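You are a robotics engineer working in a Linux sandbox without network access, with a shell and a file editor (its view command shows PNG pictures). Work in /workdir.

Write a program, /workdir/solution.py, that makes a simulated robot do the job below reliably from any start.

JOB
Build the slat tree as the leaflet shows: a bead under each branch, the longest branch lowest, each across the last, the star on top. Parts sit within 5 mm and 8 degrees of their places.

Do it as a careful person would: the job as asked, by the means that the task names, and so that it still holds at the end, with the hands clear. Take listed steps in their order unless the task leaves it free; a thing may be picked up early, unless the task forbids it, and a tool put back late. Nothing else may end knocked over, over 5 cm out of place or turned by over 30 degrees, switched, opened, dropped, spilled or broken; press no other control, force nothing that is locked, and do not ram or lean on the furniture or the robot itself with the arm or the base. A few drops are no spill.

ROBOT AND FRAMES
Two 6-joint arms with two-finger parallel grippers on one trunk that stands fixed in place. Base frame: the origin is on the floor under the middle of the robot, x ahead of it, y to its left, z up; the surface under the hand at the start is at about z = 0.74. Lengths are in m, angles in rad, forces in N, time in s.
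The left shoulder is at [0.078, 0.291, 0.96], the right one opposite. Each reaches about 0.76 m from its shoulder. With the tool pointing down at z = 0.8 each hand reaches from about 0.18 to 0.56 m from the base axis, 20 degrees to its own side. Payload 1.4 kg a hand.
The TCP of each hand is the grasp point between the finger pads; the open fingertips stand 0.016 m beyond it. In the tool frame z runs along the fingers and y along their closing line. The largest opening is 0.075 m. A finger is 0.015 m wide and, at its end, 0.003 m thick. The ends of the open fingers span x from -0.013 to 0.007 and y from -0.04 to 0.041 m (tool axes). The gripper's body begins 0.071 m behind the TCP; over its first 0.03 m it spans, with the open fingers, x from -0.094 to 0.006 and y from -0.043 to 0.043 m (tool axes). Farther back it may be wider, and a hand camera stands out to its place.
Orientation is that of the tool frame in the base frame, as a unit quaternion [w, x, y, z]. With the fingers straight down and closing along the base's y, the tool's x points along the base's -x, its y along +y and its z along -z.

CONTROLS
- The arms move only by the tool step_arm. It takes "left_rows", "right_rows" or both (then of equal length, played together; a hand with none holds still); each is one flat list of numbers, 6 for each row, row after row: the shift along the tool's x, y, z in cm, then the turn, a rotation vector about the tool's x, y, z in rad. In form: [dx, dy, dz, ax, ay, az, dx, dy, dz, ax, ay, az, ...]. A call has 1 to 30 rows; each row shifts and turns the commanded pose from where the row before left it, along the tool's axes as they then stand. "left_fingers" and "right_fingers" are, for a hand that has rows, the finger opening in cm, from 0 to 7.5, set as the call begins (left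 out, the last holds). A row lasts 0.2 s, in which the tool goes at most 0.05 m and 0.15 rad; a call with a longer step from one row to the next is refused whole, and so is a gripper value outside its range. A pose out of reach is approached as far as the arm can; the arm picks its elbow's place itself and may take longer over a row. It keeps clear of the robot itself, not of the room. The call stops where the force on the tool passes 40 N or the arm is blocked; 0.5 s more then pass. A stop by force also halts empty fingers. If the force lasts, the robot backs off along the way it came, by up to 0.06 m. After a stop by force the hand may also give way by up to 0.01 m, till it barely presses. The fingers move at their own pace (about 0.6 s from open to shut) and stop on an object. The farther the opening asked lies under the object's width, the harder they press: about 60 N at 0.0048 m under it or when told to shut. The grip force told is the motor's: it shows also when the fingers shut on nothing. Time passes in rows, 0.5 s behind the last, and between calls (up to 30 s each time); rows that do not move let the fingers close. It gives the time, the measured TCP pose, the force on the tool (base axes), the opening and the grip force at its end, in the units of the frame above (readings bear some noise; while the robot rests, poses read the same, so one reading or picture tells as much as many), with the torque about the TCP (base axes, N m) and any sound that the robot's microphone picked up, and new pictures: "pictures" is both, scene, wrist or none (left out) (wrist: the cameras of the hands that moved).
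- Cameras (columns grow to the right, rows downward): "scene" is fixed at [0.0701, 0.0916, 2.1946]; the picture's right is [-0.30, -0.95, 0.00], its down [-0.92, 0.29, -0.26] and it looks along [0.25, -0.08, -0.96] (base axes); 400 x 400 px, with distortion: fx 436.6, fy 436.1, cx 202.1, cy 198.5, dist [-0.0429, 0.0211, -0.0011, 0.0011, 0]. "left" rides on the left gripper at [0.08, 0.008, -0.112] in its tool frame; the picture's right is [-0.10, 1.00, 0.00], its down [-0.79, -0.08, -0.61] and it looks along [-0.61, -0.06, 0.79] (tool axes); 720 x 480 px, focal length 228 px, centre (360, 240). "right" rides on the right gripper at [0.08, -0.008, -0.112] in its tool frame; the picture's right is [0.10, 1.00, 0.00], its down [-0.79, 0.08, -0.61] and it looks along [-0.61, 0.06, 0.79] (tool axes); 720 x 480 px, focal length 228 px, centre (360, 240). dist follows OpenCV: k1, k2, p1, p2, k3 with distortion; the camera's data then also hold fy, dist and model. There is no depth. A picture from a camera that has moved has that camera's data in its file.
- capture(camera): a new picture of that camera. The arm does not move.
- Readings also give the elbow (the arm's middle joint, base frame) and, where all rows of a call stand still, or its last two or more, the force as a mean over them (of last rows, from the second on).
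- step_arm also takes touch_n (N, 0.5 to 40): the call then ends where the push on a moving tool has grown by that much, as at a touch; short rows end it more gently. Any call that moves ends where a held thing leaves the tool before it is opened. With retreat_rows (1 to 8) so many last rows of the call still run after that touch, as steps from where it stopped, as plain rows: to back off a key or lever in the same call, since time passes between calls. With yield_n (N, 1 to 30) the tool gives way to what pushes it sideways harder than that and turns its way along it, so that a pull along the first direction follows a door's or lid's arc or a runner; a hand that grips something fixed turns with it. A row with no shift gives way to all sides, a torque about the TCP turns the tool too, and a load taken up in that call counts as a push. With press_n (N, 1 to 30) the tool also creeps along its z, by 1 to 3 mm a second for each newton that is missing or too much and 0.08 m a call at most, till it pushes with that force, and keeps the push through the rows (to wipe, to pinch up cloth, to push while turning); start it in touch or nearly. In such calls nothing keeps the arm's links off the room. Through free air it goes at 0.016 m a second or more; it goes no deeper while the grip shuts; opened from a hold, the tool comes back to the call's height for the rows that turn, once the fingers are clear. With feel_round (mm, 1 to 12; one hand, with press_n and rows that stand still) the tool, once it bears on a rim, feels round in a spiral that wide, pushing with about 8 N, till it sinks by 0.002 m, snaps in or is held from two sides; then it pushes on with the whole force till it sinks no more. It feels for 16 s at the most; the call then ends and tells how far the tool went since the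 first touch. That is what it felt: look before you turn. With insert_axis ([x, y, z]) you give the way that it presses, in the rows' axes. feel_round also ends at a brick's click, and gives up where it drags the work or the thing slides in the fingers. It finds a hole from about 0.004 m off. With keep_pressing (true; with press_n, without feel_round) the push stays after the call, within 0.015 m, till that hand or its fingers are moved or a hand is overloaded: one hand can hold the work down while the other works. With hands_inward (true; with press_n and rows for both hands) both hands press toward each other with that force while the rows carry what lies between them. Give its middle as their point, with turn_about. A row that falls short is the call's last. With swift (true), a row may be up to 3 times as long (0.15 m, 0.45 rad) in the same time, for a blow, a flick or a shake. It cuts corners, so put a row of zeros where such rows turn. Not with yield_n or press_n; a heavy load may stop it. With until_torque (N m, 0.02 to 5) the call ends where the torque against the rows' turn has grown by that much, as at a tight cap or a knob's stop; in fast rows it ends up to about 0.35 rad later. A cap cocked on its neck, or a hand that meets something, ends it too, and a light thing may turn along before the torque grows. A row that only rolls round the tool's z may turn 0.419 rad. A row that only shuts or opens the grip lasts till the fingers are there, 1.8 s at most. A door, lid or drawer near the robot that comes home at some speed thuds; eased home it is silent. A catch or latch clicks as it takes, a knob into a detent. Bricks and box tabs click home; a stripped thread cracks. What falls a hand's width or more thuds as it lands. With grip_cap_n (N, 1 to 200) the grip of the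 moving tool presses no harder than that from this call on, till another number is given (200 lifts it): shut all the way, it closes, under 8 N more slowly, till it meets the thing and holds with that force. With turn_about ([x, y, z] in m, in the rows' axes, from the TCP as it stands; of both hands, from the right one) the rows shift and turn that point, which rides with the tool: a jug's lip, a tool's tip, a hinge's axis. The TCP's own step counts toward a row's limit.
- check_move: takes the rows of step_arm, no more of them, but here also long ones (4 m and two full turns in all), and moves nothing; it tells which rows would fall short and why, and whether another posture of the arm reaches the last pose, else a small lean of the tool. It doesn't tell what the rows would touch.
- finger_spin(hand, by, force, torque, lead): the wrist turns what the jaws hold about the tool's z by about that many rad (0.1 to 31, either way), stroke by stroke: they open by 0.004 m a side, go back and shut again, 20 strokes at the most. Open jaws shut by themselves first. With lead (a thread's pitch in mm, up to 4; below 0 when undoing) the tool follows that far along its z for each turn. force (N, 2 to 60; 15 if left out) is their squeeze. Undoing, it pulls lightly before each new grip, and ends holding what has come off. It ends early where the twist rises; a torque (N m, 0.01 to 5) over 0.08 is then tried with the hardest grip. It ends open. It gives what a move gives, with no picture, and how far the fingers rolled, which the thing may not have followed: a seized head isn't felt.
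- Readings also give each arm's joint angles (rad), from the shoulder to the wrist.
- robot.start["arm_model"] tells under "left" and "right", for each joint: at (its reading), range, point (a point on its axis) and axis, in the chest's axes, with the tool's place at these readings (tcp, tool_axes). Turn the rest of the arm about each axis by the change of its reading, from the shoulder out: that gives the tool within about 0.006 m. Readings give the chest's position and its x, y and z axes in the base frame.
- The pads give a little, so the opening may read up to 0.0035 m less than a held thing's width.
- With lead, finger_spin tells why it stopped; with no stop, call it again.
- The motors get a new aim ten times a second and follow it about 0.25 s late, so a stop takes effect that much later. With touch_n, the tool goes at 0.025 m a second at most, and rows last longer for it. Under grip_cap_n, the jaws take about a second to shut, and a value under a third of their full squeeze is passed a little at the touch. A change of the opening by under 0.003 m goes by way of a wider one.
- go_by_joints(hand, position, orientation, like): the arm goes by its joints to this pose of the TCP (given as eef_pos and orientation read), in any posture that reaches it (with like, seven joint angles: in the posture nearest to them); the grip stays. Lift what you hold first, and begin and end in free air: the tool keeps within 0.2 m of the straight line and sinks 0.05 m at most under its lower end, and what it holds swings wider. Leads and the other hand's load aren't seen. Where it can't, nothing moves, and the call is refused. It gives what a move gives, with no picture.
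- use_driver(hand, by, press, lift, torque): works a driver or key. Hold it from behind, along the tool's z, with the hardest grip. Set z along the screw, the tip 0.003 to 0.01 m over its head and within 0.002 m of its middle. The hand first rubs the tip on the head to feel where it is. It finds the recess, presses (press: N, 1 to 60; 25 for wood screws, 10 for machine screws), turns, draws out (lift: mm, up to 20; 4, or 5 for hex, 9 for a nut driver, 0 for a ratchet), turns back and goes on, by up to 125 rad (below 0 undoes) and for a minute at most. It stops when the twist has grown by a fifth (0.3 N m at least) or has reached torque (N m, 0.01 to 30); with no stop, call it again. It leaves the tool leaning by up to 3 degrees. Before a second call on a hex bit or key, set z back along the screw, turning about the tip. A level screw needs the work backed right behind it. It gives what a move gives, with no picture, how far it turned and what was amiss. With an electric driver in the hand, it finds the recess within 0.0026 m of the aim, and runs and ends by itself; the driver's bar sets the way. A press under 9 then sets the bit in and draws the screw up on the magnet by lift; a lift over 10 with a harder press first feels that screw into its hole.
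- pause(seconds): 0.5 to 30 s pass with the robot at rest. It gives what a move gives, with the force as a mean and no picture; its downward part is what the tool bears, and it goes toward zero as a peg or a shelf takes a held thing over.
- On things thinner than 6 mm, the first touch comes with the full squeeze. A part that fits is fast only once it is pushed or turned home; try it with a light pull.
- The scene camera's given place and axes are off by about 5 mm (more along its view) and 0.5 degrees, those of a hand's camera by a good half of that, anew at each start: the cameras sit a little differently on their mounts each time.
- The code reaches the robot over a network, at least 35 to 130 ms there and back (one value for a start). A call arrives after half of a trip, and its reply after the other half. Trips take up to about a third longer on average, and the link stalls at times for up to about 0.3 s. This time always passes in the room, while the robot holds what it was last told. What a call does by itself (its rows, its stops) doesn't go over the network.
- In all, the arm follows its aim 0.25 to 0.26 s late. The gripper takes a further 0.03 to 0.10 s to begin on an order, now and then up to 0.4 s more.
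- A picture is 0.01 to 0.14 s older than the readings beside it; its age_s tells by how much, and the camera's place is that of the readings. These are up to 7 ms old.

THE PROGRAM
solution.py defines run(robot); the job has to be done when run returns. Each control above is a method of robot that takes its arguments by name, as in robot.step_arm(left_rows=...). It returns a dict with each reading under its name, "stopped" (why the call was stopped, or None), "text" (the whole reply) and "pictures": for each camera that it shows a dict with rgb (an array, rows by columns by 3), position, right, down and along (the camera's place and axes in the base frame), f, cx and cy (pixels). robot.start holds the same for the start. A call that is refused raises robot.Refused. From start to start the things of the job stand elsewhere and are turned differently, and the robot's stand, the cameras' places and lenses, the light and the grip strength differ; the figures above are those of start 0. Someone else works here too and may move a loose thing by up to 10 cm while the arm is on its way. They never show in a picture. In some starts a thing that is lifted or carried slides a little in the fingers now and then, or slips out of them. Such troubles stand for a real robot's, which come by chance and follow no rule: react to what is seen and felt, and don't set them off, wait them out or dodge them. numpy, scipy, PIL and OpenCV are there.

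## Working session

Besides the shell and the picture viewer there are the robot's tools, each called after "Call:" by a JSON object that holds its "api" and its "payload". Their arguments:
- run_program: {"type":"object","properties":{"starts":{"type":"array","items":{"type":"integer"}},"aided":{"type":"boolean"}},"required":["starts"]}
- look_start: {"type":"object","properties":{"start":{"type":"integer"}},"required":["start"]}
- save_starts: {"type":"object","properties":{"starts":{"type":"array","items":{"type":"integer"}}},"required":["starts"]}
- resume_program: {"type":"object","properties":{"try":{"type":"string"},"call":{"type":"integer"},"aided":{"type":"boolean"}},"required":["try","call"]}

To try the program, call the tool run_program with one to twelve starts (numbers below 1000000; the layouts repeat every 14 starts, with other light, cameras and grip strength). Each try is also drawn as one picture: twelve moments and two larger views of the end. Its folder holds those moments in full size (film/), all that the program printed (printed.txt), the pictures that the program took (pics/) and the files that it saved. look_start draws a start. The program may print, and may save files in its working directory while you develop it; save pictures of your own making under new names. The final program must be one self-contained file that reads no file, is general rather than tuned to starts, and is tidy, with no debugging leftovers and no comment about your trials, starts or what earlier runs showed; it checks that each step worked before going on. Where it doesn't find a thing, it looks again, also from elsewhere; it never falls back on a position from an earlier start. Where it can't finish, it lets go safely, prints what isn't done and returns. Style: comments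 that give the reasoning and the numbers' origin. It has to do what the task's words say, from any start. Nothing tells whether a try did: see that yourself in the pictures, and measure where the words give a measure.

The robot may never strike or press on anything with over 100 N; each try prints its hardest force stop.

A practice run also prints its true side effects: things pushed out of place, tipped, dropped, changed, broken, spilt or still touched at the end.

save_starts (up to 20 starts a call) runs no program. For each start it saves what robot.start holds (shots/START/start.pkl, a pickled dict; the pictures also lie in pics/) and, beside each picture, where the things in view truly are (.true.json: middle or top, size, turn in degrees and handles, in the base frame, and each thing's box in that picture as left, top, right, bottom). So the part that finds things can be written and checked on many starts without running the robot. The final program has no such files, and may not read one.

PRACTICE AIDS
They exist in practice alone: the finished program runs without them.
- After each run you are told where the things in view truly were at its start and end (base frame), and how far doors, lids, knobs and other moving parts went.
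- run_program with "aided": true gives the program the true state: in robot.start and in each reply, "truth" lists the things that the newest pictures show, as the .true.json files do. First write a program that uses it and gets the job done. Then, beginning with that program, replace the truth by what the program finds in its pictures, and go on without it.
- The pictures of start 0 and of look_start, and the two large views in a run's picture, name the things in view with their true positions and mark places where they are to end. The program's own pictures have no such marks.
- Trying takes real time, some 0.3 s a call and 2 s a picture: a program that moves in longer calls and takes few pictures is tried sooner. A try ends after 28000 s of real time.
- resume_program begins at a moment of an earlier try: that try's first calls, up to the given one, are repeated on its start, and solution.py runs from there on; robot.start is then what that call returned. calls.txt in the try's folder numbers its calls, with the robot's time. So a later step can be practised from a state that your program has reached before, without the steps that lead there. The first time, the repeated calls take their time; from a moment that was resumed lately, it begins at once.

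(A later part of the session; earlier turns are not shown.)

```bash
cd /workdir; ls; cat build.sh; wc -l src/*.py
```

```text
__pycache__
build.sh
cmp.py
col.py
dev
m_scene.png
mm.py
mont.py
pics
pnp0.py
runs
shots
solution.py
src
src_017
start0
sum.py
v1.png
v2.png
#!/bin/bash
# build.sh [dev files...]: src + dev extras -> solution.py
cd /workdir; cat src/*.py "$@" > solution.py; python3 -m py_compile solution.py
  141 src/a_geom.py
  120 src/b_parts.py
  237 src/c_arm.py
  348 src/d_see.py
  199 src/e_scene.py
  266 src/f_move.py
  314 src/g_plan.py
  342 src/h_build.py
 1967 total
```

```bash
cd /workdir; cat src/a_geom.py src/b_parts.py src/c_arm.py
```

```text
import heapq
import math
from collections import namedtuple
from contextlib import suppress
from functools import cached_property
from itertools import islice, product, takewhile

import cv2
import numpy as np
from scipy.spatial import ConvexHull
from scipy.spatial.distance import cdist
from scipy.spatial.transform import Rotation

# ---------------------------------------------------------------- geometry

DEG = math.pi / 180
UP = np.array([0.0, 0.0, 1.0])


def rot_x(a):
    c, s = math.cos(a), math.sin(a)
    return np.array([[1, 0, 0], [0, c, -s], [0, s, c]])


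def rot_y(a):
    c, s = math.cos(a), math.sin(a)
    return np.array([[c, 0, s], [0, 1, 0], [-s, 0, c]])


def rot_z(a):
    c, s = math.cos(a), math.sin(a)
    return np.array([[c, -s, 0], [s, c, 0], [0, 0, 1]])


def rot(vector):
    return cv2.Rodrigues(np.array(vector, float))[0]


def rotvec(R):
    return Rotation.from_matrix(R).as_rotvec()


def pose(R=np.eye(3), p=(0, 0, 0)):
    T = np.eye(4)
    T[:3, :3], T[:3, 3] = R, p
    return T


def inv(T):
    return pose(T[:3, :3].T, -T[:3, :3].T @ T[:3, 3])


def apply(T, points):
    return points @ T[:3, :3].T + T[:3, 3]


def shifted(T, by):
    return pose(T[:3, :3], T[:3, 3] + by)


def nudge(x):
    """The pose for six numbers: a rotation vector, then a shift."""
    return pose(rot(x[:3]), x[3:])


def twists(T):
    """Turns about a pose's axes and shifts along them, as turns and shifts about the base's origin."""
    R, (x, y, z) = T[:3, :3], T[:3, 3]
    out = np.zeros((6, 6))
    out[:3, :3] = out[3:, 3:] = R
    out[3:, :3] = np.array([[0, -z, y], [z, 0, -x], [-y, x, 0]]) @ R
    return out


def between(A, B, step):
    """Poses on the straight way from A (left out) to B; 1 rad counts as 0.3 m."""
    turn, shift = rotvec(A[:3, :3].T @ B[:3, :3]), B[:3, 3] - A[:3, 3]
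    n = max(1, math.ceil(max(norm(shift), 0.3 * norm(turn)) / step))
    return [pose(A[:3, :3] @ rot(turn * i / n), A[:3, 3] + shift * i / n) for i in range(1, n + 1)]


def norm(v):
    return float(np.linalg.norm(v))


def wrap(a, period=2 * math.pi):
    return (a + period / 2) % period - period / 2


def yaw_of(T):
    return math.atan2(T[1, 0], T[0, 0])


def ramp(x, low, high):
    return np.clip((x - low) / (high - low), 0, 1)


def hand_axes(yaw, lean):
    """Tool axes with a level closing line; the fingers point down and, by lean, toward yaw."""
    return rot_z(yaw) @ rot_y(math.pi - lean)


def box(xs, ys, zs):
    return np.array(list(product(xs, ys, zs)), float)


def circle(radius, z, n=24):
    a = np.arange(n) * 2 * math.pi / n
    return np.c_[radius * np.cos(a), radius * np.sin(a), np.full(n, z)]


class Solid:
    """A convex piece. It gives outlines, hides things from a camera and tells clearances."""

    def __init__(self, *corners):
        self.corners = np.vstack(corners)
        hull = ConvexHull(self.corners)
        planes = np.unique(hull.equations.round(6), axis=0)
        self.normals, self.offsets = planes[:, :3], planes[:, 3]
        self.middle = self.corners.mean(0)
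        self.radius = np.linalg.norm(self.corners - self.middle, axis=1).max()
        gap = 0.005 if np.ptp(self.corners, axis=0).min() < 0.04 else 0.02
        edges = {tuple(sorted((s[i], s[i - 1]))) for s in hull.simplices for i in range(3)}
        dots = np.vstack([np.linspace(a, b, 2 + int(norm(a - b) / gap))
                          for a, b in self.corners[sorted(edges)]])
        self.dots = dots[np.unique((dots / gap).round(), axis=0, return_index=True)[1]]

    def clearance(self, points):
        """Least distance of the points from the solid (never too large; 0.05 m at most)."""
        near = points[((points - self.middle) ** 2).sum(1) < (self.radius + 0.05) ** 2]
        return (near @ self.normals.T + self.offsets).max(1).min(initial=0.05)

    def hides(self, eye, points, grow):
        """Which points the solid, grown by a margin, hides from the eye."""
        height = self.normals @ eye + self.offsets - grow
        slope = (points - eye) @ self.normals.T + 1e-12
        cross = -height / slope
        enter = np.where(slope < 0, cross, 0).max(1).clip(0)
        return enter < np.where(slope > 0, cross, 1).min(1).clip(max=1)


# ---------------------------------------------------------------- the kit
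# All sizes are the kit's own, in m, measured in close pictures of its parts.

TABLE_Z = 0.74
TRAY_HALF, TRAY_FLOOR, TRAY_RIM = (0.15, 0.13), 0.004, 0.014
STAND_RADIUS, STAND_HEIGHT, STAND_DEPTH = 0.0625, 0.036, 0.028
TRUNK_LENGTH, TRUNK_WIDTH = 0.237, 0.010
BEAD_WIDTH, BEAD_HEIGHT = 0.027, 0.016
BRANCH_WIDTH, BRANCH_HEIGHT, BRANCH_POINT = 0.024, 0.012, 0.011
BRANCH_LENGTHS = (0.180, 0.158, 0.136, 0.114, 0.092, 0.070, 0.048)
STAR_HEIGHT, STAR_WIDTH, STAR_DEPTH = 0.062, 0.014, 0.013


class Shape:
    """A part's form about its middle, z up as in the finished tree.

    rims: level rings on its top, as (corners, colour inside). rests: the ways in
    which it can lie, as (turn, height of the middle), the usual one first.
    period: the turn about z after which it looks the same.
    """

    def __init__(self, kind, solids, width=0.0, height=0.0, rests=(), period=0.0, rims=(), length=0.0):
        self.kind, self.solids, self.width, self.height = kind, solids, width, height
        self.rests, self.period, self.rims, self.length = rests, period, rims, length
        self.corners = np.vstack([s.corners for s in solids])
        self.dots = np.vstack([s.dots for s in solids])
        self.name = f"{length * 1000:.0f} mm branch" if kind == "branch" else kind

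    def pieces(self, T):
        return [(solid, T) for solid in self.solids]


def square(side, z):
    return box((-side / 2, side / 2), (-side / 2, side / 2), [z])


def branch_shape(length):
    x, y, z = length / 2, BRANCH_WIDTH / 2, BRANCH_HEIGHT / 2
    slat = Solid(box((-x, x), [0], (-z, z)), box((BRANCH_POINT - x, x - BRANCH_POINT), (-y, y), (-z, z)))
    return Shape("branch", [slat], BRANCH_WIDTH, BRANCH_HEIGHT, [(np.eye(3), z), (rot_x(90 * DEG), y)],
                 math.pi, [(square(0.0105, z), "dark")], length)


def star_solids():
    """Five points (radii 29 and 14 mm, 33 mm up) on a round socket (24 mm wide, 18 mm high)."""
    foot = -STAR_HEIGHT / 2
    kite = np.array([[r * math.sin(a), y, r * math.cos(a)] for y in (-STAR_WIDTH / 2, STAR_WIDTH / 2)
                     for r, a in ((0.029, 0), (0.014, 36 * DEG), (0.014, -36 * DEG), (0, 0))])
    points = [Solid(kite @ rot_y(72 * DEG * k) + (foot + 0.033) * UP) for k in range(5)]
    return points + [Solid(circle(0.012, foot), circle(0.012, foot + 0.018))]


STAND = Shape("stand", [Solid(*(circle(STAND_RADIUS, z * STAND_HEIGHT) for z in (-0.5, 0.5)))],
              2 * STAND_RADIUS, STAND_HEIGHT, [(np.eye(3), STAND_HEIGHT / 2)], math.pi / 2,
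              [(circle(0.0603, STAND_HEIGHT / 2, 48), "light"), (square(0.0105, STAND_HEIGHT / 2 - 0.001), "dark")])
# Both ends of the trunk taper to half its width over their last 4 mm.
TRUNK = Shape("trunk", [Solid(*(square(side * TRUNK_WIDTH, end * (TRUNK_LENGTH / 2 - back))
                                for end in (-1, 1) for side, back in ((0.5, 0), (1, 0.004))))],
              TRUNK_WIDTH, TRUNK_LENGTH, [(rot_y(90 * DEG), TRUNK_WIDTH / 2)], math.pi / 2)
BEAD = Shape("bead", [Solid(*(circle(math.sqrt(BEAD_WIDTH ** 2 / 4 - z * z), z)
                              for z in np.linspace(-0.5, 0.5, 7) * BEAD_HEIGHT))],
             BEAD_WIDTH, BEAD_HEIGHT, [(np.eye(3), BEAD_HEIGHT / 2), (rot_x(90 * DEG), BEAD_WIDTH / 2)],
             0.0, [(circle(0.0075, BEAD_HEIGHT / 2), "dark")])
BRANCHES = [branch_shape(length) for length in BRANCH_LENGTHS]
STAR = Shape("star", star_solids(), STAR_WIDTH, STAR_HEIGHT,
             [(np.eye(3), STAR_HEIGHT / 2), (rot_x(96.5 * DEG), 0.0105)], math.pi)
# The leaflet's order: stand, trunk, then a bead and a branch seven times, then the star.
STACK = [shape for branch in BRANCHES for shape in (BEAD, branch)] + [STAR]
KIT = [STAND, TRUNK] + STACK


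class Estimate:
    """A pose that a fit may change: a first guess, and how far off it may be (rad, m, own axes).

    With a parent (the hand that holds a part, the trunk that bears it) it rides on that.
    """

    parent = None

    def expect(self, local, spread=np.zeros(6)):
        self.guess, self.spread, self.x = local, np.array(spread, float), np.zeros(6)
        self.update()
        return self

    def update(self):
        self.local = self.guess @ nudge(self.x * self.spread)

    @property
    def T(self):
        return self.parent.T @ self.local if self.parent else self.local

    def levers(self):
        """For each estimate that it depends on, how that one's numbers move it."""
        return {self: twists(self.T) * self.spread, **(self.parent.levers() if self.parent else {})}


class Part(Estimate):
    def __init__(self, shape, local, parent=None):
        self.shape, self.parent = shape, parent
        self.expect(local)

    def attach(self, parent):
        T, self.parent = self.T, parent
        self.expect(inv(parent.T) @ T if parent else T)

    def loosen(self, shift, turn, rise=0.0, tilt=0.0):
        """Let a fit move it: level shift, turn about the vertical, rise and tilt."""
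        vertical = np.arange(3) == abs(self.T[2, :3]).argmax()
        spread = np.r_[np.where(vertical, turn, tilt), np.where(vertical, rise, shift)]
        spread[2] *= self.shape.period > 0
        return self.expect(self.local, spread)

    @property
    def xy(self):
        return self.T[:2, 3]

    def pieces(self):
        return self.shape.pieces(self.T)


# ---------------------------------------------------------------- the arms

JOINTS = [0, 1, 3, 4, 5, 6]  # of the seven readings, the third belongs to no real joint
# Link sizes, as arm_model gives them: the two shoulder axes lie 0.02 m apart, then come
# upper arm, forearm, the wrist's link and the TCP's place from the wrist's last two axes.
SHOULDER, UPPER_ARM, FOREARM, WRIST = 0.02, 0.264, np.array([0.245, 0, 0.06]), 0.074
TCP_OFFSET = np.array([0.044, 0, 0.1663])
STRAIGHT = math.atan2(FOREARM[2], FOREARM[0])  # the elbow's reading at full stretch
LINK_MASSES = (1.2, 1.0, 0.45, 0.4, 0.6)  # rough, in kg: the calibration scales their effect
LINK_SOLIDS = (Solid(box((-0.035, 0.035), (-0.045, 0.045), (0, 0.30))),
               Solid(box((-0.03, 0.28), (-0.04, 0.04), (0.025, 0.095))),
               Solid(box((-0.03, 0.105), (-0.035, 0.035), (-0.03, 0.10))))
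# Gripper body (the task's figures), wrist motor, and the camera with its rod, in tool axes.
HAND_SOLIDS = [Solid(box((-0.094, 0.006), (-0.05, 0.05), (-0.101, -0.071))),
               Solid(box((-0.09, -0.014), (-0.03, 0.03), (-0.17, -0.10)))]
CAMERA_SOLIDS = [Solid(box((-0.012, 0.012), (-0.02, 0.02), (-0.022, 0)) @ rot_y(38 * DEG) + [0.08, 0, -0.112]),
                 Solid(box((-0.014, 0.08), (-0.012, 0.012), (-0.135, -0.118)))]
# A fingertip's outline as its camera sees it; y counts outward from the pad.
FINGER_LINE = np.array([[5.5, 19.6, -40], [5.5, 7.7, -11.6], [5.5, 2.8, 15.7],
                        [5.5, 0.45, 15.7], [-9.0, 0.45, 15.7], [-39.0, 0.45, -30]]) / 1000
FINGER_SOLIDS = {side: [Solid(*(box((back, 0.0055), (0, side * thick), [z]) for back, thick, z in pair))
                        for pair in (((-0.009, 0.003, 0.0157), (-0.027, 0.008, -0.012)),
                                     ((-0.027, 0.008, -0.012), (-0.052, 0.024, -0.05)),
                                     ((-0.052, 0.024, -0.05), (-0.094, 0.036, -0.074)))]
                 for side in (-1, 1)}
# The robot's own chest: the shelf that bears both arms, and the scene camera's mast on it.
CHEST = Shape("chest", [Solid(box((-0.1, 0.164), (-0.43, 0.43), (0.79, 0.86))),
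                        Solid(box((-0.1, 0.06), (-0.07, 0.07), (0.86, 1.5)))])

# What lies between the motors' readings and the true pose, as (usual value, spread): the
# joints' zeros; their give under gravity (per N m), play under gravity and give under
# friction; the tilt of the arm's foot and the TCP's error in the middle of its workspace;
# the camera's seat. The spreads cover the task's "some millimetres and 2 to 6 degrees";
# the survey fits all of it anew.
ERRORS = {"zero": (np.zeros(6), np.array([0.4, 0.8, 0.8, 3, 2.5, 2.5]) * DEG),
          "sag": (np.array([0, 0.04, 0.06, 0.22, 0.03, 0]) * DEG, np.array([0, 0.03, 0.07, 0.12, 0.1, 0]) * DEG),
          "play": (np.array([0, 0, 0, 0.1, 0.13, 0]) * DEG, np.array([0, 0, 0, 0.08, 0.07, 0]) * DEG),
          "drag": (np.array([-0.1, -0.13, -0.12, -0.09, -0.2, -0.08]), np.full(6, 0.05)),
          "foot": (np.array([0, -0.9 * DEG, 0, 0, 0, 0]), np.r_[0.4 * DEG, 0.5 * DEG, 0, 0.002, 0.002, 0.001]),
          "camera": (np.zeros(6), np.repeat([0.25 * DEG, 0.003], 3))}
ERROR_MEAN, ERROR_SPREAD = (np.array([pair[i] for pair in ERRORS.values()]) for i in (0, 1))


def finger_pieces(tool, opening):
    return [(solid, shifted(tool, tool[:3, 1] * side * opening / 2))
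            for side, solids in FINGER_SOLIDS.items() for solid in solids]


def body_pieces(tool, camera=True):
    return [(solid, tool) for solid in HAND_SOLIDS + CAMERA_SOLIDS * camera]


def hand_pieces(tool, opening, camera=True):
    return finger_pieces(tool, opening) + body_pieces(tool, camera)


HAND_DOTS = np.vstack([apply(T, np.vstack([s.corners, s.dots[::4]])) for s, T in hand_pieces(np.eye(4), 0.06)])


class Mishap(Exception):
    """A step did not work; it is taken up anew after a fresh look."""


class Posture:
    """One reading of an arm, with all that its true pose depends on."""

    def __init__(self, arm, reply):
        w, x, y, z = reply[arm.name + "_orientation"]
        self.read = pose(Rotation.from_quat([x, y, z, w]).as_matrix(), reply[arm.name + "_eef_pos"])
        self.q = arm.solve(self.read)[0]
        self.opening = reply[arm.name + "_gripper_width"]
        self.force = np.array(reply[arm.name + "_contact_force"])
        self.lag = np.zeros(6)


class Arm:
    def __init__(self, name, start):
        self.name, self.side = name, 1 if name == "left" else -1
        model = start["arm_model"][name]
        self.limits = np.array(model["range"])[JOINTS]
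        self.foot = np.array(start["chest position"]) + np.array(model["point"][0]) * [1, 1, 0]
        self.now = Posture(self, start)
        self.aim = self.now.read  # rows count from the commanded pose
        self.heading = np.zeros(6)  # from -1 to 1, the way that each joint last went
        self.trim = np.zeros(3)  # by how much the tool has to be aimed beyond its goal hereabouts
        picture = start["pictures"][name]
        axes = Rotation.from_matrix(np.array([picture[k] for k in ("right", "down", "along")]).T)
        self.given_mount = inv(self.now.read) @ pose(axes.as_matrix(), picture["position"])
        self.middle = pose(hand_axes(0, 0), [0.35, 0.3 * self.side, 0.9])
        self.x = np.zeros(ERROR_MEAN.size)
        self.white = None
        self.held, self.width = None, 0.0
        self.failed = []  # tool poses at which a step went wrong
        self.update()

    def update(self):
        self.errors = dict(zip(ERRORS, ERROR_MEAN + ERROR_SPREAD * self.x.reshape(-1, 6)))
        self.tilt = pose(rot(self.errors["foot"][:3]), self.foot) @ pose(p=-self.foot)
        self.mount = self.given_mount @ nudge(self.errors["camera"])
        # Degrees at the wrist would be centimetres at the TCP, which is off by millimetres
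        # only: so the readings hold a shift that makes up for them.
        q = self.solve(self.middle)[0]
        self.shift = self.errors["foot"][3:] + (self.middle - self.bent_frames(q)[-1])[:3, 3]
        levers = self.bent_levers(q, 0)
        self.shift_levers = np.eye(3, ERROR_MEAN.size, 27) - levers[3:] - np.cross(levers[:3].T, self.middle[:3, 3]).T

    def frames(self, q):
        """Frames of upper arm, forearm, wrist and tool for these joint angles."""
        R = rot_z(-self.side * q[0])
        upper = pose(R @ rot_y(q[1]), self.foot + SHOULDER * R[:, 0])
        fore = upper @ pose(rot_y(q[2] - math.pi / 2), UPPER_ARM * UP)
        wrist = fore @ pose(rot_y(q[3]), FOREARM)
        R = rot_z(self.side * (q[4] - math.pi / 2)) @ rot_x(-self.side * q[5]) @ rot_y(math.pi / 2)
        return upper, fore, wrist, wrist @ pose(R, R @ TCP_OFFSET + [WRIST, 0, 0])

    def solve(self, tool):
        """Joint angles (elbow up) for a tool pose, and how much of the arm's length is to spare."""
        R = tool[:3, :3]
        x, y, z = tool[:3, 3] - R @ TCP_OFFSET - self.foot
        bearing = math.atan2(y, x)
        R = rot_z(-bearing) @ R
        pitch = math.pi / 2 + math.atan2(-R[0, 2], -R[2, 2])
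        swing = math.asin(max(-1, min(1, R[1, 2])))
        R = (rot_y(pitch) @ rot_z(swing)).T @ R
        out, up = math.hypot(x, y) - SHOULDER - WRIST * math.cos(pitch), z + WRIST * math.sin(pitch)
        a, b, span = UPPER_ARM, norm(FOREARM), math.hypot(out, up)
        raised = math.atan2(up, out) + math.acos(min(1, (a * a + span * span - b * b) / (2 * a * span)))
        fore = (math.atan2(up - a * math.sin(raised), out - a * math.cos(raised))
                - math.atan2(FOREARM[2], FOREARM[0]))
        q = np.array([-self.side * bearing, math.pi / 2 - raised, raised - fore, pitch + fore,
                      math.pi / 2 + self.side * swing, -self.side * math.atan2(R[2, 1], R[1, 1])])
        return q, a + b - span

    def gravity(self, q):
        """The torque of the arm's weight about each joint."""
        upper, fore, wrist, tool = self.frames(q)
        joints = [upper[:3, 3], fore[:3, 3], wrist[:3, 3], apply(tool, -TCP_OFFSET)]
        centres = np.array([(a + b) / 2 for a, b in zip(joints, joints[1:])]
                           + [joints[3] + d * tool[:3, 2] for d in (0.016, 0.076)])
        torque = np.zeros(6)
        for j, axis in enumerate([upper[:3, 1]] * 3 + [self.side * wrist[:3, 2]]):
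            lever = np.dot(LINK_MASSES[j:], centres[j:] - joints[j])
            torque[j + 1] = 9.8 * (lever[0] * axis[1] - lever[1] * axis[0])
        return torque

    def slack(self, q):
        """True joint angles less the motors', at rest."""
        torque = self.gravity(q)
        return self.errors["zero"] + self.errors["sag"] * torque + self.errors["play"] * np.tanh(torque / 0.1)

    def bent_frames(self, q, lag=0):
        return [self.tilt @ T for T in self.frames(q + self.slack(q) + self.errors["drag"] * lag)]

    def outward(self, q):
        """The direction from the shoulder to the wrist."""
        return rot_z(-self.side * q[0]) @ rot_y(q[1] + (q[2] - STRAIGHT) / 2)[:, 2]

    def true_frames(self, q, lag=0):
        """Where the links truly are at these motor angles.

        The joints bring the shift about in one linear step. Toward full stretch, where the
        elbow turns far for it, that step falls short by shift^2 / (4 * length to spare).
        """
        out, spare = self.outward(q), (UPPER_ARM + norm(FOREARM)) * (1 - math.cos((q[2] - STRAIGHT) / 2))
        shift = self.shift - out * (self.shift @ out) ** 2 / (4 * spare + 0.004)
        return [shifted(T, shift) for T in self.bent_frames(q, lag)]

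    def true_tool(self, posture):
        return self.true_frames(posture.q, posture.lag)[-1]

    def bent_levers(self, q, lag):
        upper, fore, wrist, tool = self.bent_frames(q)
        knuckle, torque = apply(tool, -TCP_OFFSET), self.gravity(q)
        axes = np.array([-self.side * UP, upper[:3, 1], fore[:3, 1], wrist[:3, 1],
                         self.side * wrist[:3, 2], -self.side * tool[:3, 2]])
        points = [self.foot, upper[:3, 3], fore[:3, 3], wrist[:3, 3], knuckle, knuckle]
        blocks = [np.c_[axes, np.cross(points, axes)].T * k for k in (1, torque, np.tanh(torque / 0.1), lag)]
        return np.hstack(blocks + [twists(pose(p=self.foot))[:, :3], np.zeros((6, 9))])

    def levers(self, posture):
        """How each of the errors moves the tool."""
        levers = self.bent_levers(posture.q, posture.lag)
        levers[3:] += self.shift_levers
        return levers * ERROR_SPREAD.ravel()

    @property
    def tool(self):
        return self.true_tool(self.now)

    def holds(self):
        """Whether the fingers are still held apart by what they took."""
        return bool(self.held) and self.now.opening > self.width / 2

    def mishap(self, tool, what):
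        self.failed.append(tool)
        return Mishap(f"the {self.name} hand {what}")

    def motors_for(self, tool):
        """Motor angles that truly bring the tool there, and the leeway left to the arm's limits.

        Leeway is in rad; 1 mm of length to spare, or of distance from the arm itself, counts as 0.01 rad.
        """
        true, spare = self.solve(inv(self.tilt) @ tool)
        leeway = min(10 * spare, self.joint_room(true) + 0.03)  # the hard stops lie 0.03 rad beyond the ranges
        out = self.outward(true)
        along = self.shift @ out
        spare += along
        leeway = min(leeway, 10 * (spare - 1.05 * abs(along)))  # beyond that, a farther aim brings the hand back
        if leeway < 0:
            return true, leeway
        short = (spare + 0.001 - math.sqrt((spare + 0.001) ** 2 - along ** 2)) / 2  # as in true_frames
        q = self.solve(inv(self.tilt) @ shifted(tool, short * out - self.shift))[0]
        q = q - self.slack(q)
        return q, min(leeway, self.joint_room(q), 10 * self.body_room(q) if tool[0, 3] < 0.33 else 1)

    def joint_room(self, q):
        return min((q - self.limits[:, 0]).min(), (self.limits[:, 1] - q).min())

    def body_room(self, q):
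        """How much nearer the hand may come to the chest or its own arm; going by its readings, the robot halts there."""
        upper, fore, _, tool = self.frames(q)
        hand = apply(tool, HAND_DOTS)
        spine = np.vstack([np.linspace(self.foot - 0.08 * UP, self.foot, 3), np.linspace(upper[:3, 3], fore[:3, 3], 9)])
        # It keeps about 7 mm from the shelf and 55 mm from the axes of the arm's foot and upper arm.
        return min(CHEST.solids[0].clearance(hand) - 0.007, cdist(hand, spine).min() - 0.055)

    def links(self, tool):
        """The solids of the arm behind the hand, with the tool at this pose."""
        return list(zip(LINK_SOLIDS, self.true_frames(self.motors_for(tool)[0])))

    def pieces(self, q=None, load=True):
        """The arm's solids and those of what it holds, at these motor angles or as it stands."""
        *links, tool = self.true_frames(self.now.q if q is None else q)
        held = self.held.shape.pieces(tool @ self.held.local) if load and self.held else []
        return list(zip(LINK_SOLIDS, links)) + hand_pieces(tool, self.now.opening) + held
```

```bash
cd /workdir; cat src/d_see.py
```

```text
# ---------------------------------------------------------------- seeing

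VIEW_SPREAD = np.repeat([0.15 * DEG, 0.0006], 3)  # what the calibrated arm model leaves open
EDGE_NOISE = 0.4  # px


def tint(rgb):
    """log(R/G) and log(G/B): they tell colours apart however bright the light is."""
    logs = np.log(cv2.GaussianBlur(rgb.astype(np.float32), (0, 0), 0.6) + 4)
    return logs[..., :2] - logs[..., 1:]


def likeness(kind, maps):
    """From 0 to 1, how well pixels have a kind of part's colour.

    Against the grey table the tints are: branch -0.17, 0.28; bead 0.15, 0.25;
    stand 0.22, 0.33; trunk and bark 0.19, 0.16; star 0.24, 0.85.
    """
    red, yellow = maps[..., 1], maps[..., 2]
    if kind == "branch":
        return ramp(-red, 0.03, 0.13) * ramp(yellow, 0, 0.1)
    if kind == "star":
        return ramp(yellow, 0.3, 0.6) * ramp(red, 0.03, 0.1)
    if kind == "trunk":
        return ramp(red, 0.04, 0.15) * ramp(red - 0.62 * yellow, -0.02, 0.04)
    return ramp(red + 0.3 * yellow, 0.06, 0.18) * ramp(red - 0.36 * yellow, -0.01, 0.02)


def hull_of(pixels):
    return cv2.convexHull(np.float32(pixels))[:, 0]


def summit(curves, at):
    """The places of the curves' peaks near these indices, between the samples."""
    at = at.clip(1, curves.shape[1] - 2)
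    a, b, c = (curves[np.arange(len(at)), at + k] for k in (-1, 0, 1))
    return at + np.clip(0.5 * (a - c) / np.minimum(a - 2 * b + c, -1e-6), -1, 1)


def unhidden(eye, points, pieces):
    """Which of these points lie behind none of the pieces."""
    seen = np.ones(len(points), bool)
    if len(points) and pieces:
        rays = points - eye
        rays /= np.linalg.norm(rays, axis=1)[:, None]
        middles = np.array([apply(T, solid.middle) for solid, T in pieces]) - eye
        miss = (middles ** 2).sum(1) - (middles @ rays.T).max(1).clip(0) ** 2
        for (solid, T), squared in zip(pieces, miss):
            if squared < (solid.radius + 0.003) ** 2:
                back = inv(T)
                seen &= ~solid.hides(apply(back, eye), apply(back, points), 0.0012)
    return seen


class View(Estimate):
    """A hand camera's picture. Its pose T is that of the tool when it was taken."""

    def __init__(self, arm, picture, other):
        self.arm, self.posture = arm, arm.now
        self.f, self.centre = picture["f"], np.array([picture["cx"], picture["cy"]]) - 0.5
        rgb = picture["rgb"]
        self.size = np.array(rgb.shape[1::-1])
        self.expect(np.eye(4), VIEW_SPREAD)
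        self.other_arm = other.pieces(load=False)
        tints = tint(rgb)
        if arm.white is None:  # the camera's colour cast, from the table's brighter half
            u, v = self.pixels_of(box(np.arange(0.3, 0.7, 0.01), np.arange(-0.4, 0.4, 0.01), [TABLE_Z])).T
            light = rgb[v, u].max(1)
            arm.white = np.median(tints[v, u][(light > np.percentile(light[light < 235], 30)) & (light < 235)], 0)
        self.maps = np.dstack([rgb @ np.float32([0.299, 0.587, 0.114]), tints - arm.white])

    def update(self):
        super().update()
        self.tool = self.arm.true_tool(self.posture) @ self.local
        self.camera = self.tool @ self.arm.mount
        self.eye = self.camera[:3, 3]

    @property
    def T(self):
        return self.tool

    def levers(self):
        return {self: twists(self.T) * self.spread, self.arm: self.arm_levers}

    @cached_property
    def arm_levers(self):
        return self.arm.levers(self.posture)

    def camera_levers(self):
        seat = twists(self.camera) * ERROR_SPREAD[-1]
        return {**self.levers(), self.arm: np.hstack([self.arm_levers[:, :-6], seat])}

    def ahead(self, points):
        return (points - self.eye) @ self.camera[:3, :3]

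    def project(self, points):
        Q = self.ahead(points)
        return Q[..., :2] / np.maximum(Q[..., 2:], 1e-3) * self.f + self.centre

    def frames(self, pixels, border=4):
        return ((pixels > border) & (pixels < self.size - 1 - border)).all(-1)

    def pixels_of(self, points):
        pixels = self.project(points)
        return pixels[self.frames(pixels)].round().astype(int)

    def drop(self, pixels, z):
        """Where the pixels' rays meet the level z (far away for rays that rise)."""
        rays = np.c_[(np.atleast_2d(pixels) - self.centre) / self.f, np.ones(np.size(pixels) // 2)] @ self.camera[:3, :3].T
        return self.eye + rays * (self.eye[2] - z) / np.maximum(-rays[:, 2:], 1e-3)

    def robot(self):
        return hand_pieces(self.T, self.posture.opening, camera=False) + self.other_arm

    def cover(self, pieces, grow):
        """A mask of the pixels that the pieces cover, grown by so many pixels."""
        mask = np.zeros(self.maps.shape[:2], np.uint8)
        for solid, T in pieces:
            points = apply(T, np.vstack([solid.corners, solid.dots]))
            points = points[self.ahead(points)[:, 2] > 0.005]
            if len(points):
                cv2.fillConvexPoly(mask, np.int32(hull_of(self.project(points)).round()), 1)
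        return cv2.dilate(mask, np.ones((2 * grow + 1,) * 2)) > 0

    def along(self, corners, gap=2.5):
        """Points every few pixels on the corners' outline, and its outward normals in the picture."""
        depth, pixels = self.ahead(corners)[:, 2], self.project(corners)
        if depth.min() < 0.01:
            return np.zeros((0, 3)), np.zeros((0, 2))
        a = cv2.convexHull(np.float32(pixels), returnPoints=False)[:, 0]
        b = np.roll(a, -1)
        sides = pixels[b] - pixels[a]
        lengths = np.linalg.norm(sides, axis=1) + 1e-9
        ends = np.cumsum(lengths)
        spots = np.arange(gap / 2, ends[-1], max(gap, ends[-1] / 400))
        k = np.searchsorted(ends, spots)
        a, b, share = a[k], b[k], 1 - (ends[k] - spots) / lengths[k]
        share = share * depth[a] / (share * depth[a] + (1 - share) * depth[b])
        points = corners[a] + (corners[b] - corners[a]) * share[:, None]
        inside = self.frames(self.project(points))
        return points[inside], (sides[k, ::-1] * [1, -1] / lengths[k, None])[inside]

    def edges(self, kind, pixels, normals, reach):
        """Search along the normals for a part's edge; gives the edge's pixels and where there was one.

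        Colour tells which edge is the part's, but is blurred; brightness then tells its exact place.
        """
        steps = np.arange(-reach - 3, reach + 3.1, 0.5)
        lines = pixels[:, None] + normals[:, None] * steps[:, None]
        profiles = sum(cv2.remap(self.maps, np.float32(lines + normals[:, None, ::-1] * [side, -side]), None,
                                 cv2.INTER_CUBIC, borderMode=cv2.BORDER_REPLICATE) for side in (-1, 0, 1)) / 3
        steps, each = steps[6:-6], np.arange(len(pixels))
        slope = profiles[:, 7:-5, 0] - profiles[:, 5:-7, 0]
        if kind in ("dark", "light"):
            slope = slope if kind == "dark" else -slope
            best = slope.argmax(1)
            found = (slope[each, best] > 8) & (best > 0) & (best < len(steps) - 1)
            place = summit(slope, best)
        else:
            total = np.cumsum(likeness(kind, profiles), axis=1)
            fall = (total[:, 5:-7] - total[:, :-12] - total[:, 11:-1] + total[:, 6:-6]) / 5
            rough = (fall - 0.1 * abs(steps) / reach).argmax(1)
            found, slope = fall[each, rough] > 0.35, abs(slope)
            # Before a thing of its own colour, a step of a sixth in brightness has to do; grain stays under that.
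            alike = (total[:, 5:-7] - total[:, :-12] > 3) & (total[:, 11:-1] - total[:, 6:-6] > 3)
            contrast = alike * slope / (profiles[:, 6:-6, 0] + 20) * (1 - 0.3 * abs(steps) / reach)
            rough, found = np.where(found, rough, contrast.argmax(1)), found | (contrast.max(1) > 0.08)
            best = (slope * np.exp(-0.5 * ((steps - steps[rough, None]) / 1.3) ** 2)).argmax(1)
            place = np.where(slope[each, best] > 5, summit(slope, best), summit(fall, rough))
        return pixels + normals * (steps[0] + 0.5 * place)[:, None], found


class Marks:
    """Points of a thing (its own axes) and the pixels where a view shows them.

    Only the miss along each normal counts. Neighbours on an outline err alike, so
    many of them weigh little more than a few.
    """

    def __init__(self, view, thing, points, pixels, normals, noise, sought=np.zeros((0, 3)), circular=False, kind=None):
        self.view, self.thing, self.points, self.pixels, self.normals = view, thing, points, pixels, normals
        self.noise, self.sought, self.circular, self.kind = noise, sought, circular, kind
        self.weight = (1 + len(points) / 10) ** -0.7 / noise ** 2

    def misses(self):
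        return ((self.view.project(apply(self.thing.T, self.points)) - self.pixels) * self.normals).sum(1)

    def hits(self):
        return np.exp(-0.5 * self.misses() ** 2)

    def equations(self):
        """Normal equations for a small motion of the thing against the camera; far misses weigh little."""
        view, misses, T = self.view, self.misses(), self.thing.T
        points = apply(T, self.points)
        Q = view.ahead(points)
        pull = np.c_[self.normals, -(self.normals * Q[:, :2]).sum(1) / Q[:, 2]] * view.f / Q[:, 2:]
        pull = pull @ view.camera[:3, :3].T
        J = np.c_[np.cross(points, pull), pull, misses]
        if self.circular:  # a circle tells nothing about a turn round its axis
            J[:, :3] -= np.outer(J[:, :6] @ twists(T)[:, 2], T[:3, 2])
        weights = self.weight / (1 + (misses / (2 * self.noise)) ** 2)
        common = weights @ J  # blur moves all of an outline in or out: that much tells nothing
        both = (J.T * weights) @ J - np.outer(common, common) / (weights.sum() + EDGE_NOISE ** -2)
        return both[:6, :6], both[:6, 6]


def agreement(marks, thing, beyond=0.0):
    """The share of a thing's visible outline that the pictures bear out, and that outline's size.

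    With beyond, only what lies farther than that from its middle counts.
    """
    mine = [m for m in marks if m.thing is thing]
    sought = sum((np.linalg.norm(m.sought, axis=1) > beyond).sum() for m in mine)
    return sum(m.hits() @ (np.linalg.norm(m.points, axis=1) > beyond) for m in mine) / max(sought, 1), sought


def borne_out(marks, part):
    """Whether a part is where it should be: then it shows 0.5 to 0.9 of its outline, else under 0.2.

    A slat that has moved along itself still shows its sides, so its ends must show too.
    """
    ends, size = agreement(marks, part, abs(part.shape.corners).max() - BRANCH_POINT)
    return agreement(marks, part)[0] > 0.3 and (ends > 0.25 or size < 8)


def fit(marks, free, rounds=3):
    """Gauss-Newton: change the free estimates (arms before views) till the marks agree."""
    ends = np.cumsum([len(e.x) for e in free])
    columns = {e: np.arange(end - len(e.x), end) for e, end in zip(free, ends)}
    for _ in range(rounds):
        H, g = np.eye(ends[-1]), np.concatenate([e.x for e in free])
        for m in marks:
            levers = m.thing.levers()
            for e, lever in m.view.camera_levers().items():
                levers[e] = levers.get(e, 0) - lever
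            used = [e for e in levers if e in columns]
            if used and len(m.points):
                A, b = m.equations()
                L, at = np.hstack([levers[e] for e in used]), np.concatenate([columns[e] for e in used])
                H[np.ix_(at, at)] += L.T @ A @ L
                g[at] += L.T @ b
        step = np.linalg.solve(H, g)
        for e in free:
            e.x = e.x - step[columns[e]]
            e.update()


def trace(view, part, scene, reach):
    """Marks on a part's outline and rims, sought within so many pixels of where it should be."""
    T, shape = part.T, part.shape
    if not view.frames(view.project(apply(T, shape.dots))).any():
        return []
    eye = apply(inv(T), view.eye)
    hiders = view.robot() + [piece for p in scene if p is not part for piece in p.pieces()]
    lines = [(solid.corners, shape.kind) for solid in shape.solids]
    flattened = view.f * (abs(eye[2]) - shape.height / 2) / (eye @ eye)  # px for 1 m on its top face
    lines += [(rim * [1, 1, np.sign(eye[2])], kind) for rim, kind in shape.rims if np.ptp(rim[:, 0]) * flattened > 3.5]
    marks = []
    for corners, kind in lines:
        points, normals = view.along(apply(T, corners))
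        seen, own = unhidden(view.eye, points, hiders), apply(inv(T), points)
        for solid in shape.solids:
            if kind == shape.kind and solid.corners is not corners:
                seen &= ~solid.hides(eye, 2 * own - eye, 0.0002)
        if seen.any():
            pixels, found = view.edges(kind, view.project(points[seen]), normals[seen],
                                       reach if kind == shape.kind else min(reach, 3))
            rough = 0.001 * view.f / norm(eye) * (shape is STAND and kind != "dark")  # the bark is uneven
            marks.append(Marks(view, part, own[seen][found], pixels[found], normals[seen][found],
                               max(EDGE_NOISE, reach / 5, rough), own[seen], len(corners) >= 16, kind))
    return marks


def trace_fingers(view, reach):
    """Marks on the black fingers' outline: they tell how the camera sits on the hand."""
    spans = ((0.1, 0.85, 10), (0.2, 0.9, 8), (0.4, 0.6, 3), (0.3, 0.7, 3), (0.1, 1, 14))
    line = FINGER_LINE + [0, view.posture.opening / 2, 0]
    points, ways = (np.array(column) for column in zip(
        *((a + (b - a) * share, b - a) for a, b, span in zip(line, line[1:], spans) for share in np.linspace(*span))))
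    points, ways = np.vstack([points, points * [1, -1, 1]]), np.vstack([ways, ways * [-1, 1, -1]])
    pixels = view.project(apply(view.T, points))
    normals = (view.project(apply(view.T, points + ways / 100)) - pixels)[:, ::-1] * [-1, 1]
    normals /= np.linalg.norm(normals, axis=1)[:, None]
    pixels, found = view.edges("dark", pixels, normals, reach)
    return Marks(view, view, points[found], pixels[found], normals[found], max(EDGE_NOISE, reach / 5))


def match(views, parts, scene, free, reaches):
    """Trace the parts and fit, seeking more narrowly each time; gives the last marks."""
    for reach in reaches:
        marks = [m for view in views for part in parts for m in trace(view, part, scene, reach)]
        fit(marks, free, 2)
    return marks


def lying(shape, rest, yaw, xy, floor):
    """The pose of a part that lies in one of its ways, its length along yaw."""
    turn, height = shape.rests[rest]
    return pose(rot_z(yaw) @ turn, [*xy, floor + height])


def guesses(view, outline, shapes, fallen):
    """For a blob's outline: the shapes and poses that could show so, each with its overlap."""
    floor = TABLE_Z + TRAY_FLOOR / 2
    xy, (length, width), angle = cv2.minAreaRect(np.float32(view.drop(outline, floor + 0.007)[:, :2]))
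    yaw, area = (angle + 90 * (width > length)) * DEG, cv2.contourArea(outline)
    if norm(xy - view.eye[:2]) > min(0.55, 3.5 * (view.eye[2] - floor)):
        return
    for shape in shapes:
        for rest in range(len(shape.rests) if fallen else 1):
            turns = 12 if shape is STAR or (shape is BEAD and rest) else 1
            for turn in np.arange(turns) * math.pi * (1 + rest) / turns:
                T = lying(shape, rest, yaw + turn, xy, floor)
                for _ in range(2):
                    model = hull_of(view.project(apply(T, shape.corners)))
                    if not 0.4 < cv2.contourArea(model) / area < 2.5:
                        break
                    spots = [view.drop(o, T[2, 3]) for o in (outline, model)]
                    T = shifted(T, np.subtract(*((s.min(0) + s.max(0)) / 2 for s in spots)))
                else:
                    model = hull_of(view.project(apply(T, shape.corners)))
                    common = cv2.intersectConvexConvex(outline, model)[0]
                    yield common / (area + cv2.contourArea(model) - common), Part(shape, T)


def sightings(view, shapes, known=(), fallen=False):
    """Parts of these shapes that lie in plain view, other than the known ones, with their scores."""
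    blind = view.cover(view.robot(), 2)
    taken = view.cover([piece for p in known for piece in p.pieces()], 2)
    seen = []
    for kind in sorted({shape.kind for shape in shapes}):
        mask = np.uint8((likeness(kind, view.maps) > 0.5) & (view.maps[..., 0] > 12) & ~taken)
        mask = cv2.morphologyEx(mask, cv2.MORPH_OPEN, cv2.getStructuringElement(cv2.MORPH_CROSS, (3, 3)))
        for contour in cv2.findContours(mask, cv2.RETR_EXTERNAL, cv2.CHAIN_APPROX_NONE)[0]:
            contour = contour[:, 0]
            if cv2.contourArea(contour) < 25 or not view.frames(contour, 1).all() or blind[tuple(contour.T[::-1])].any():
                continue
            outline = hull_of(np.vstack([contour + d for d in ((0.5, 0), (-0.5, 0), (0, 0.5), (0, -0.5))]))
            options = guesses(view, outline, {shape for shape in shapes if shape.kind == kind}, fallen)
            scored = []
            for overlap, part in sorted(options, key=lambda option: -option[0])[:3]:
                if overlap > 0.55:
                    marks = match([view], [part], known, [part.loosen(0.005, 0.15, 0.004, 0.05)], (4, 3, 2))
                    scored.append((agreement(marks, part)[0], part))
            seen += sorted((s for s in scored if s[0] > 0.55), key=lambda s: -s[0])[:1]
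    return seen
```

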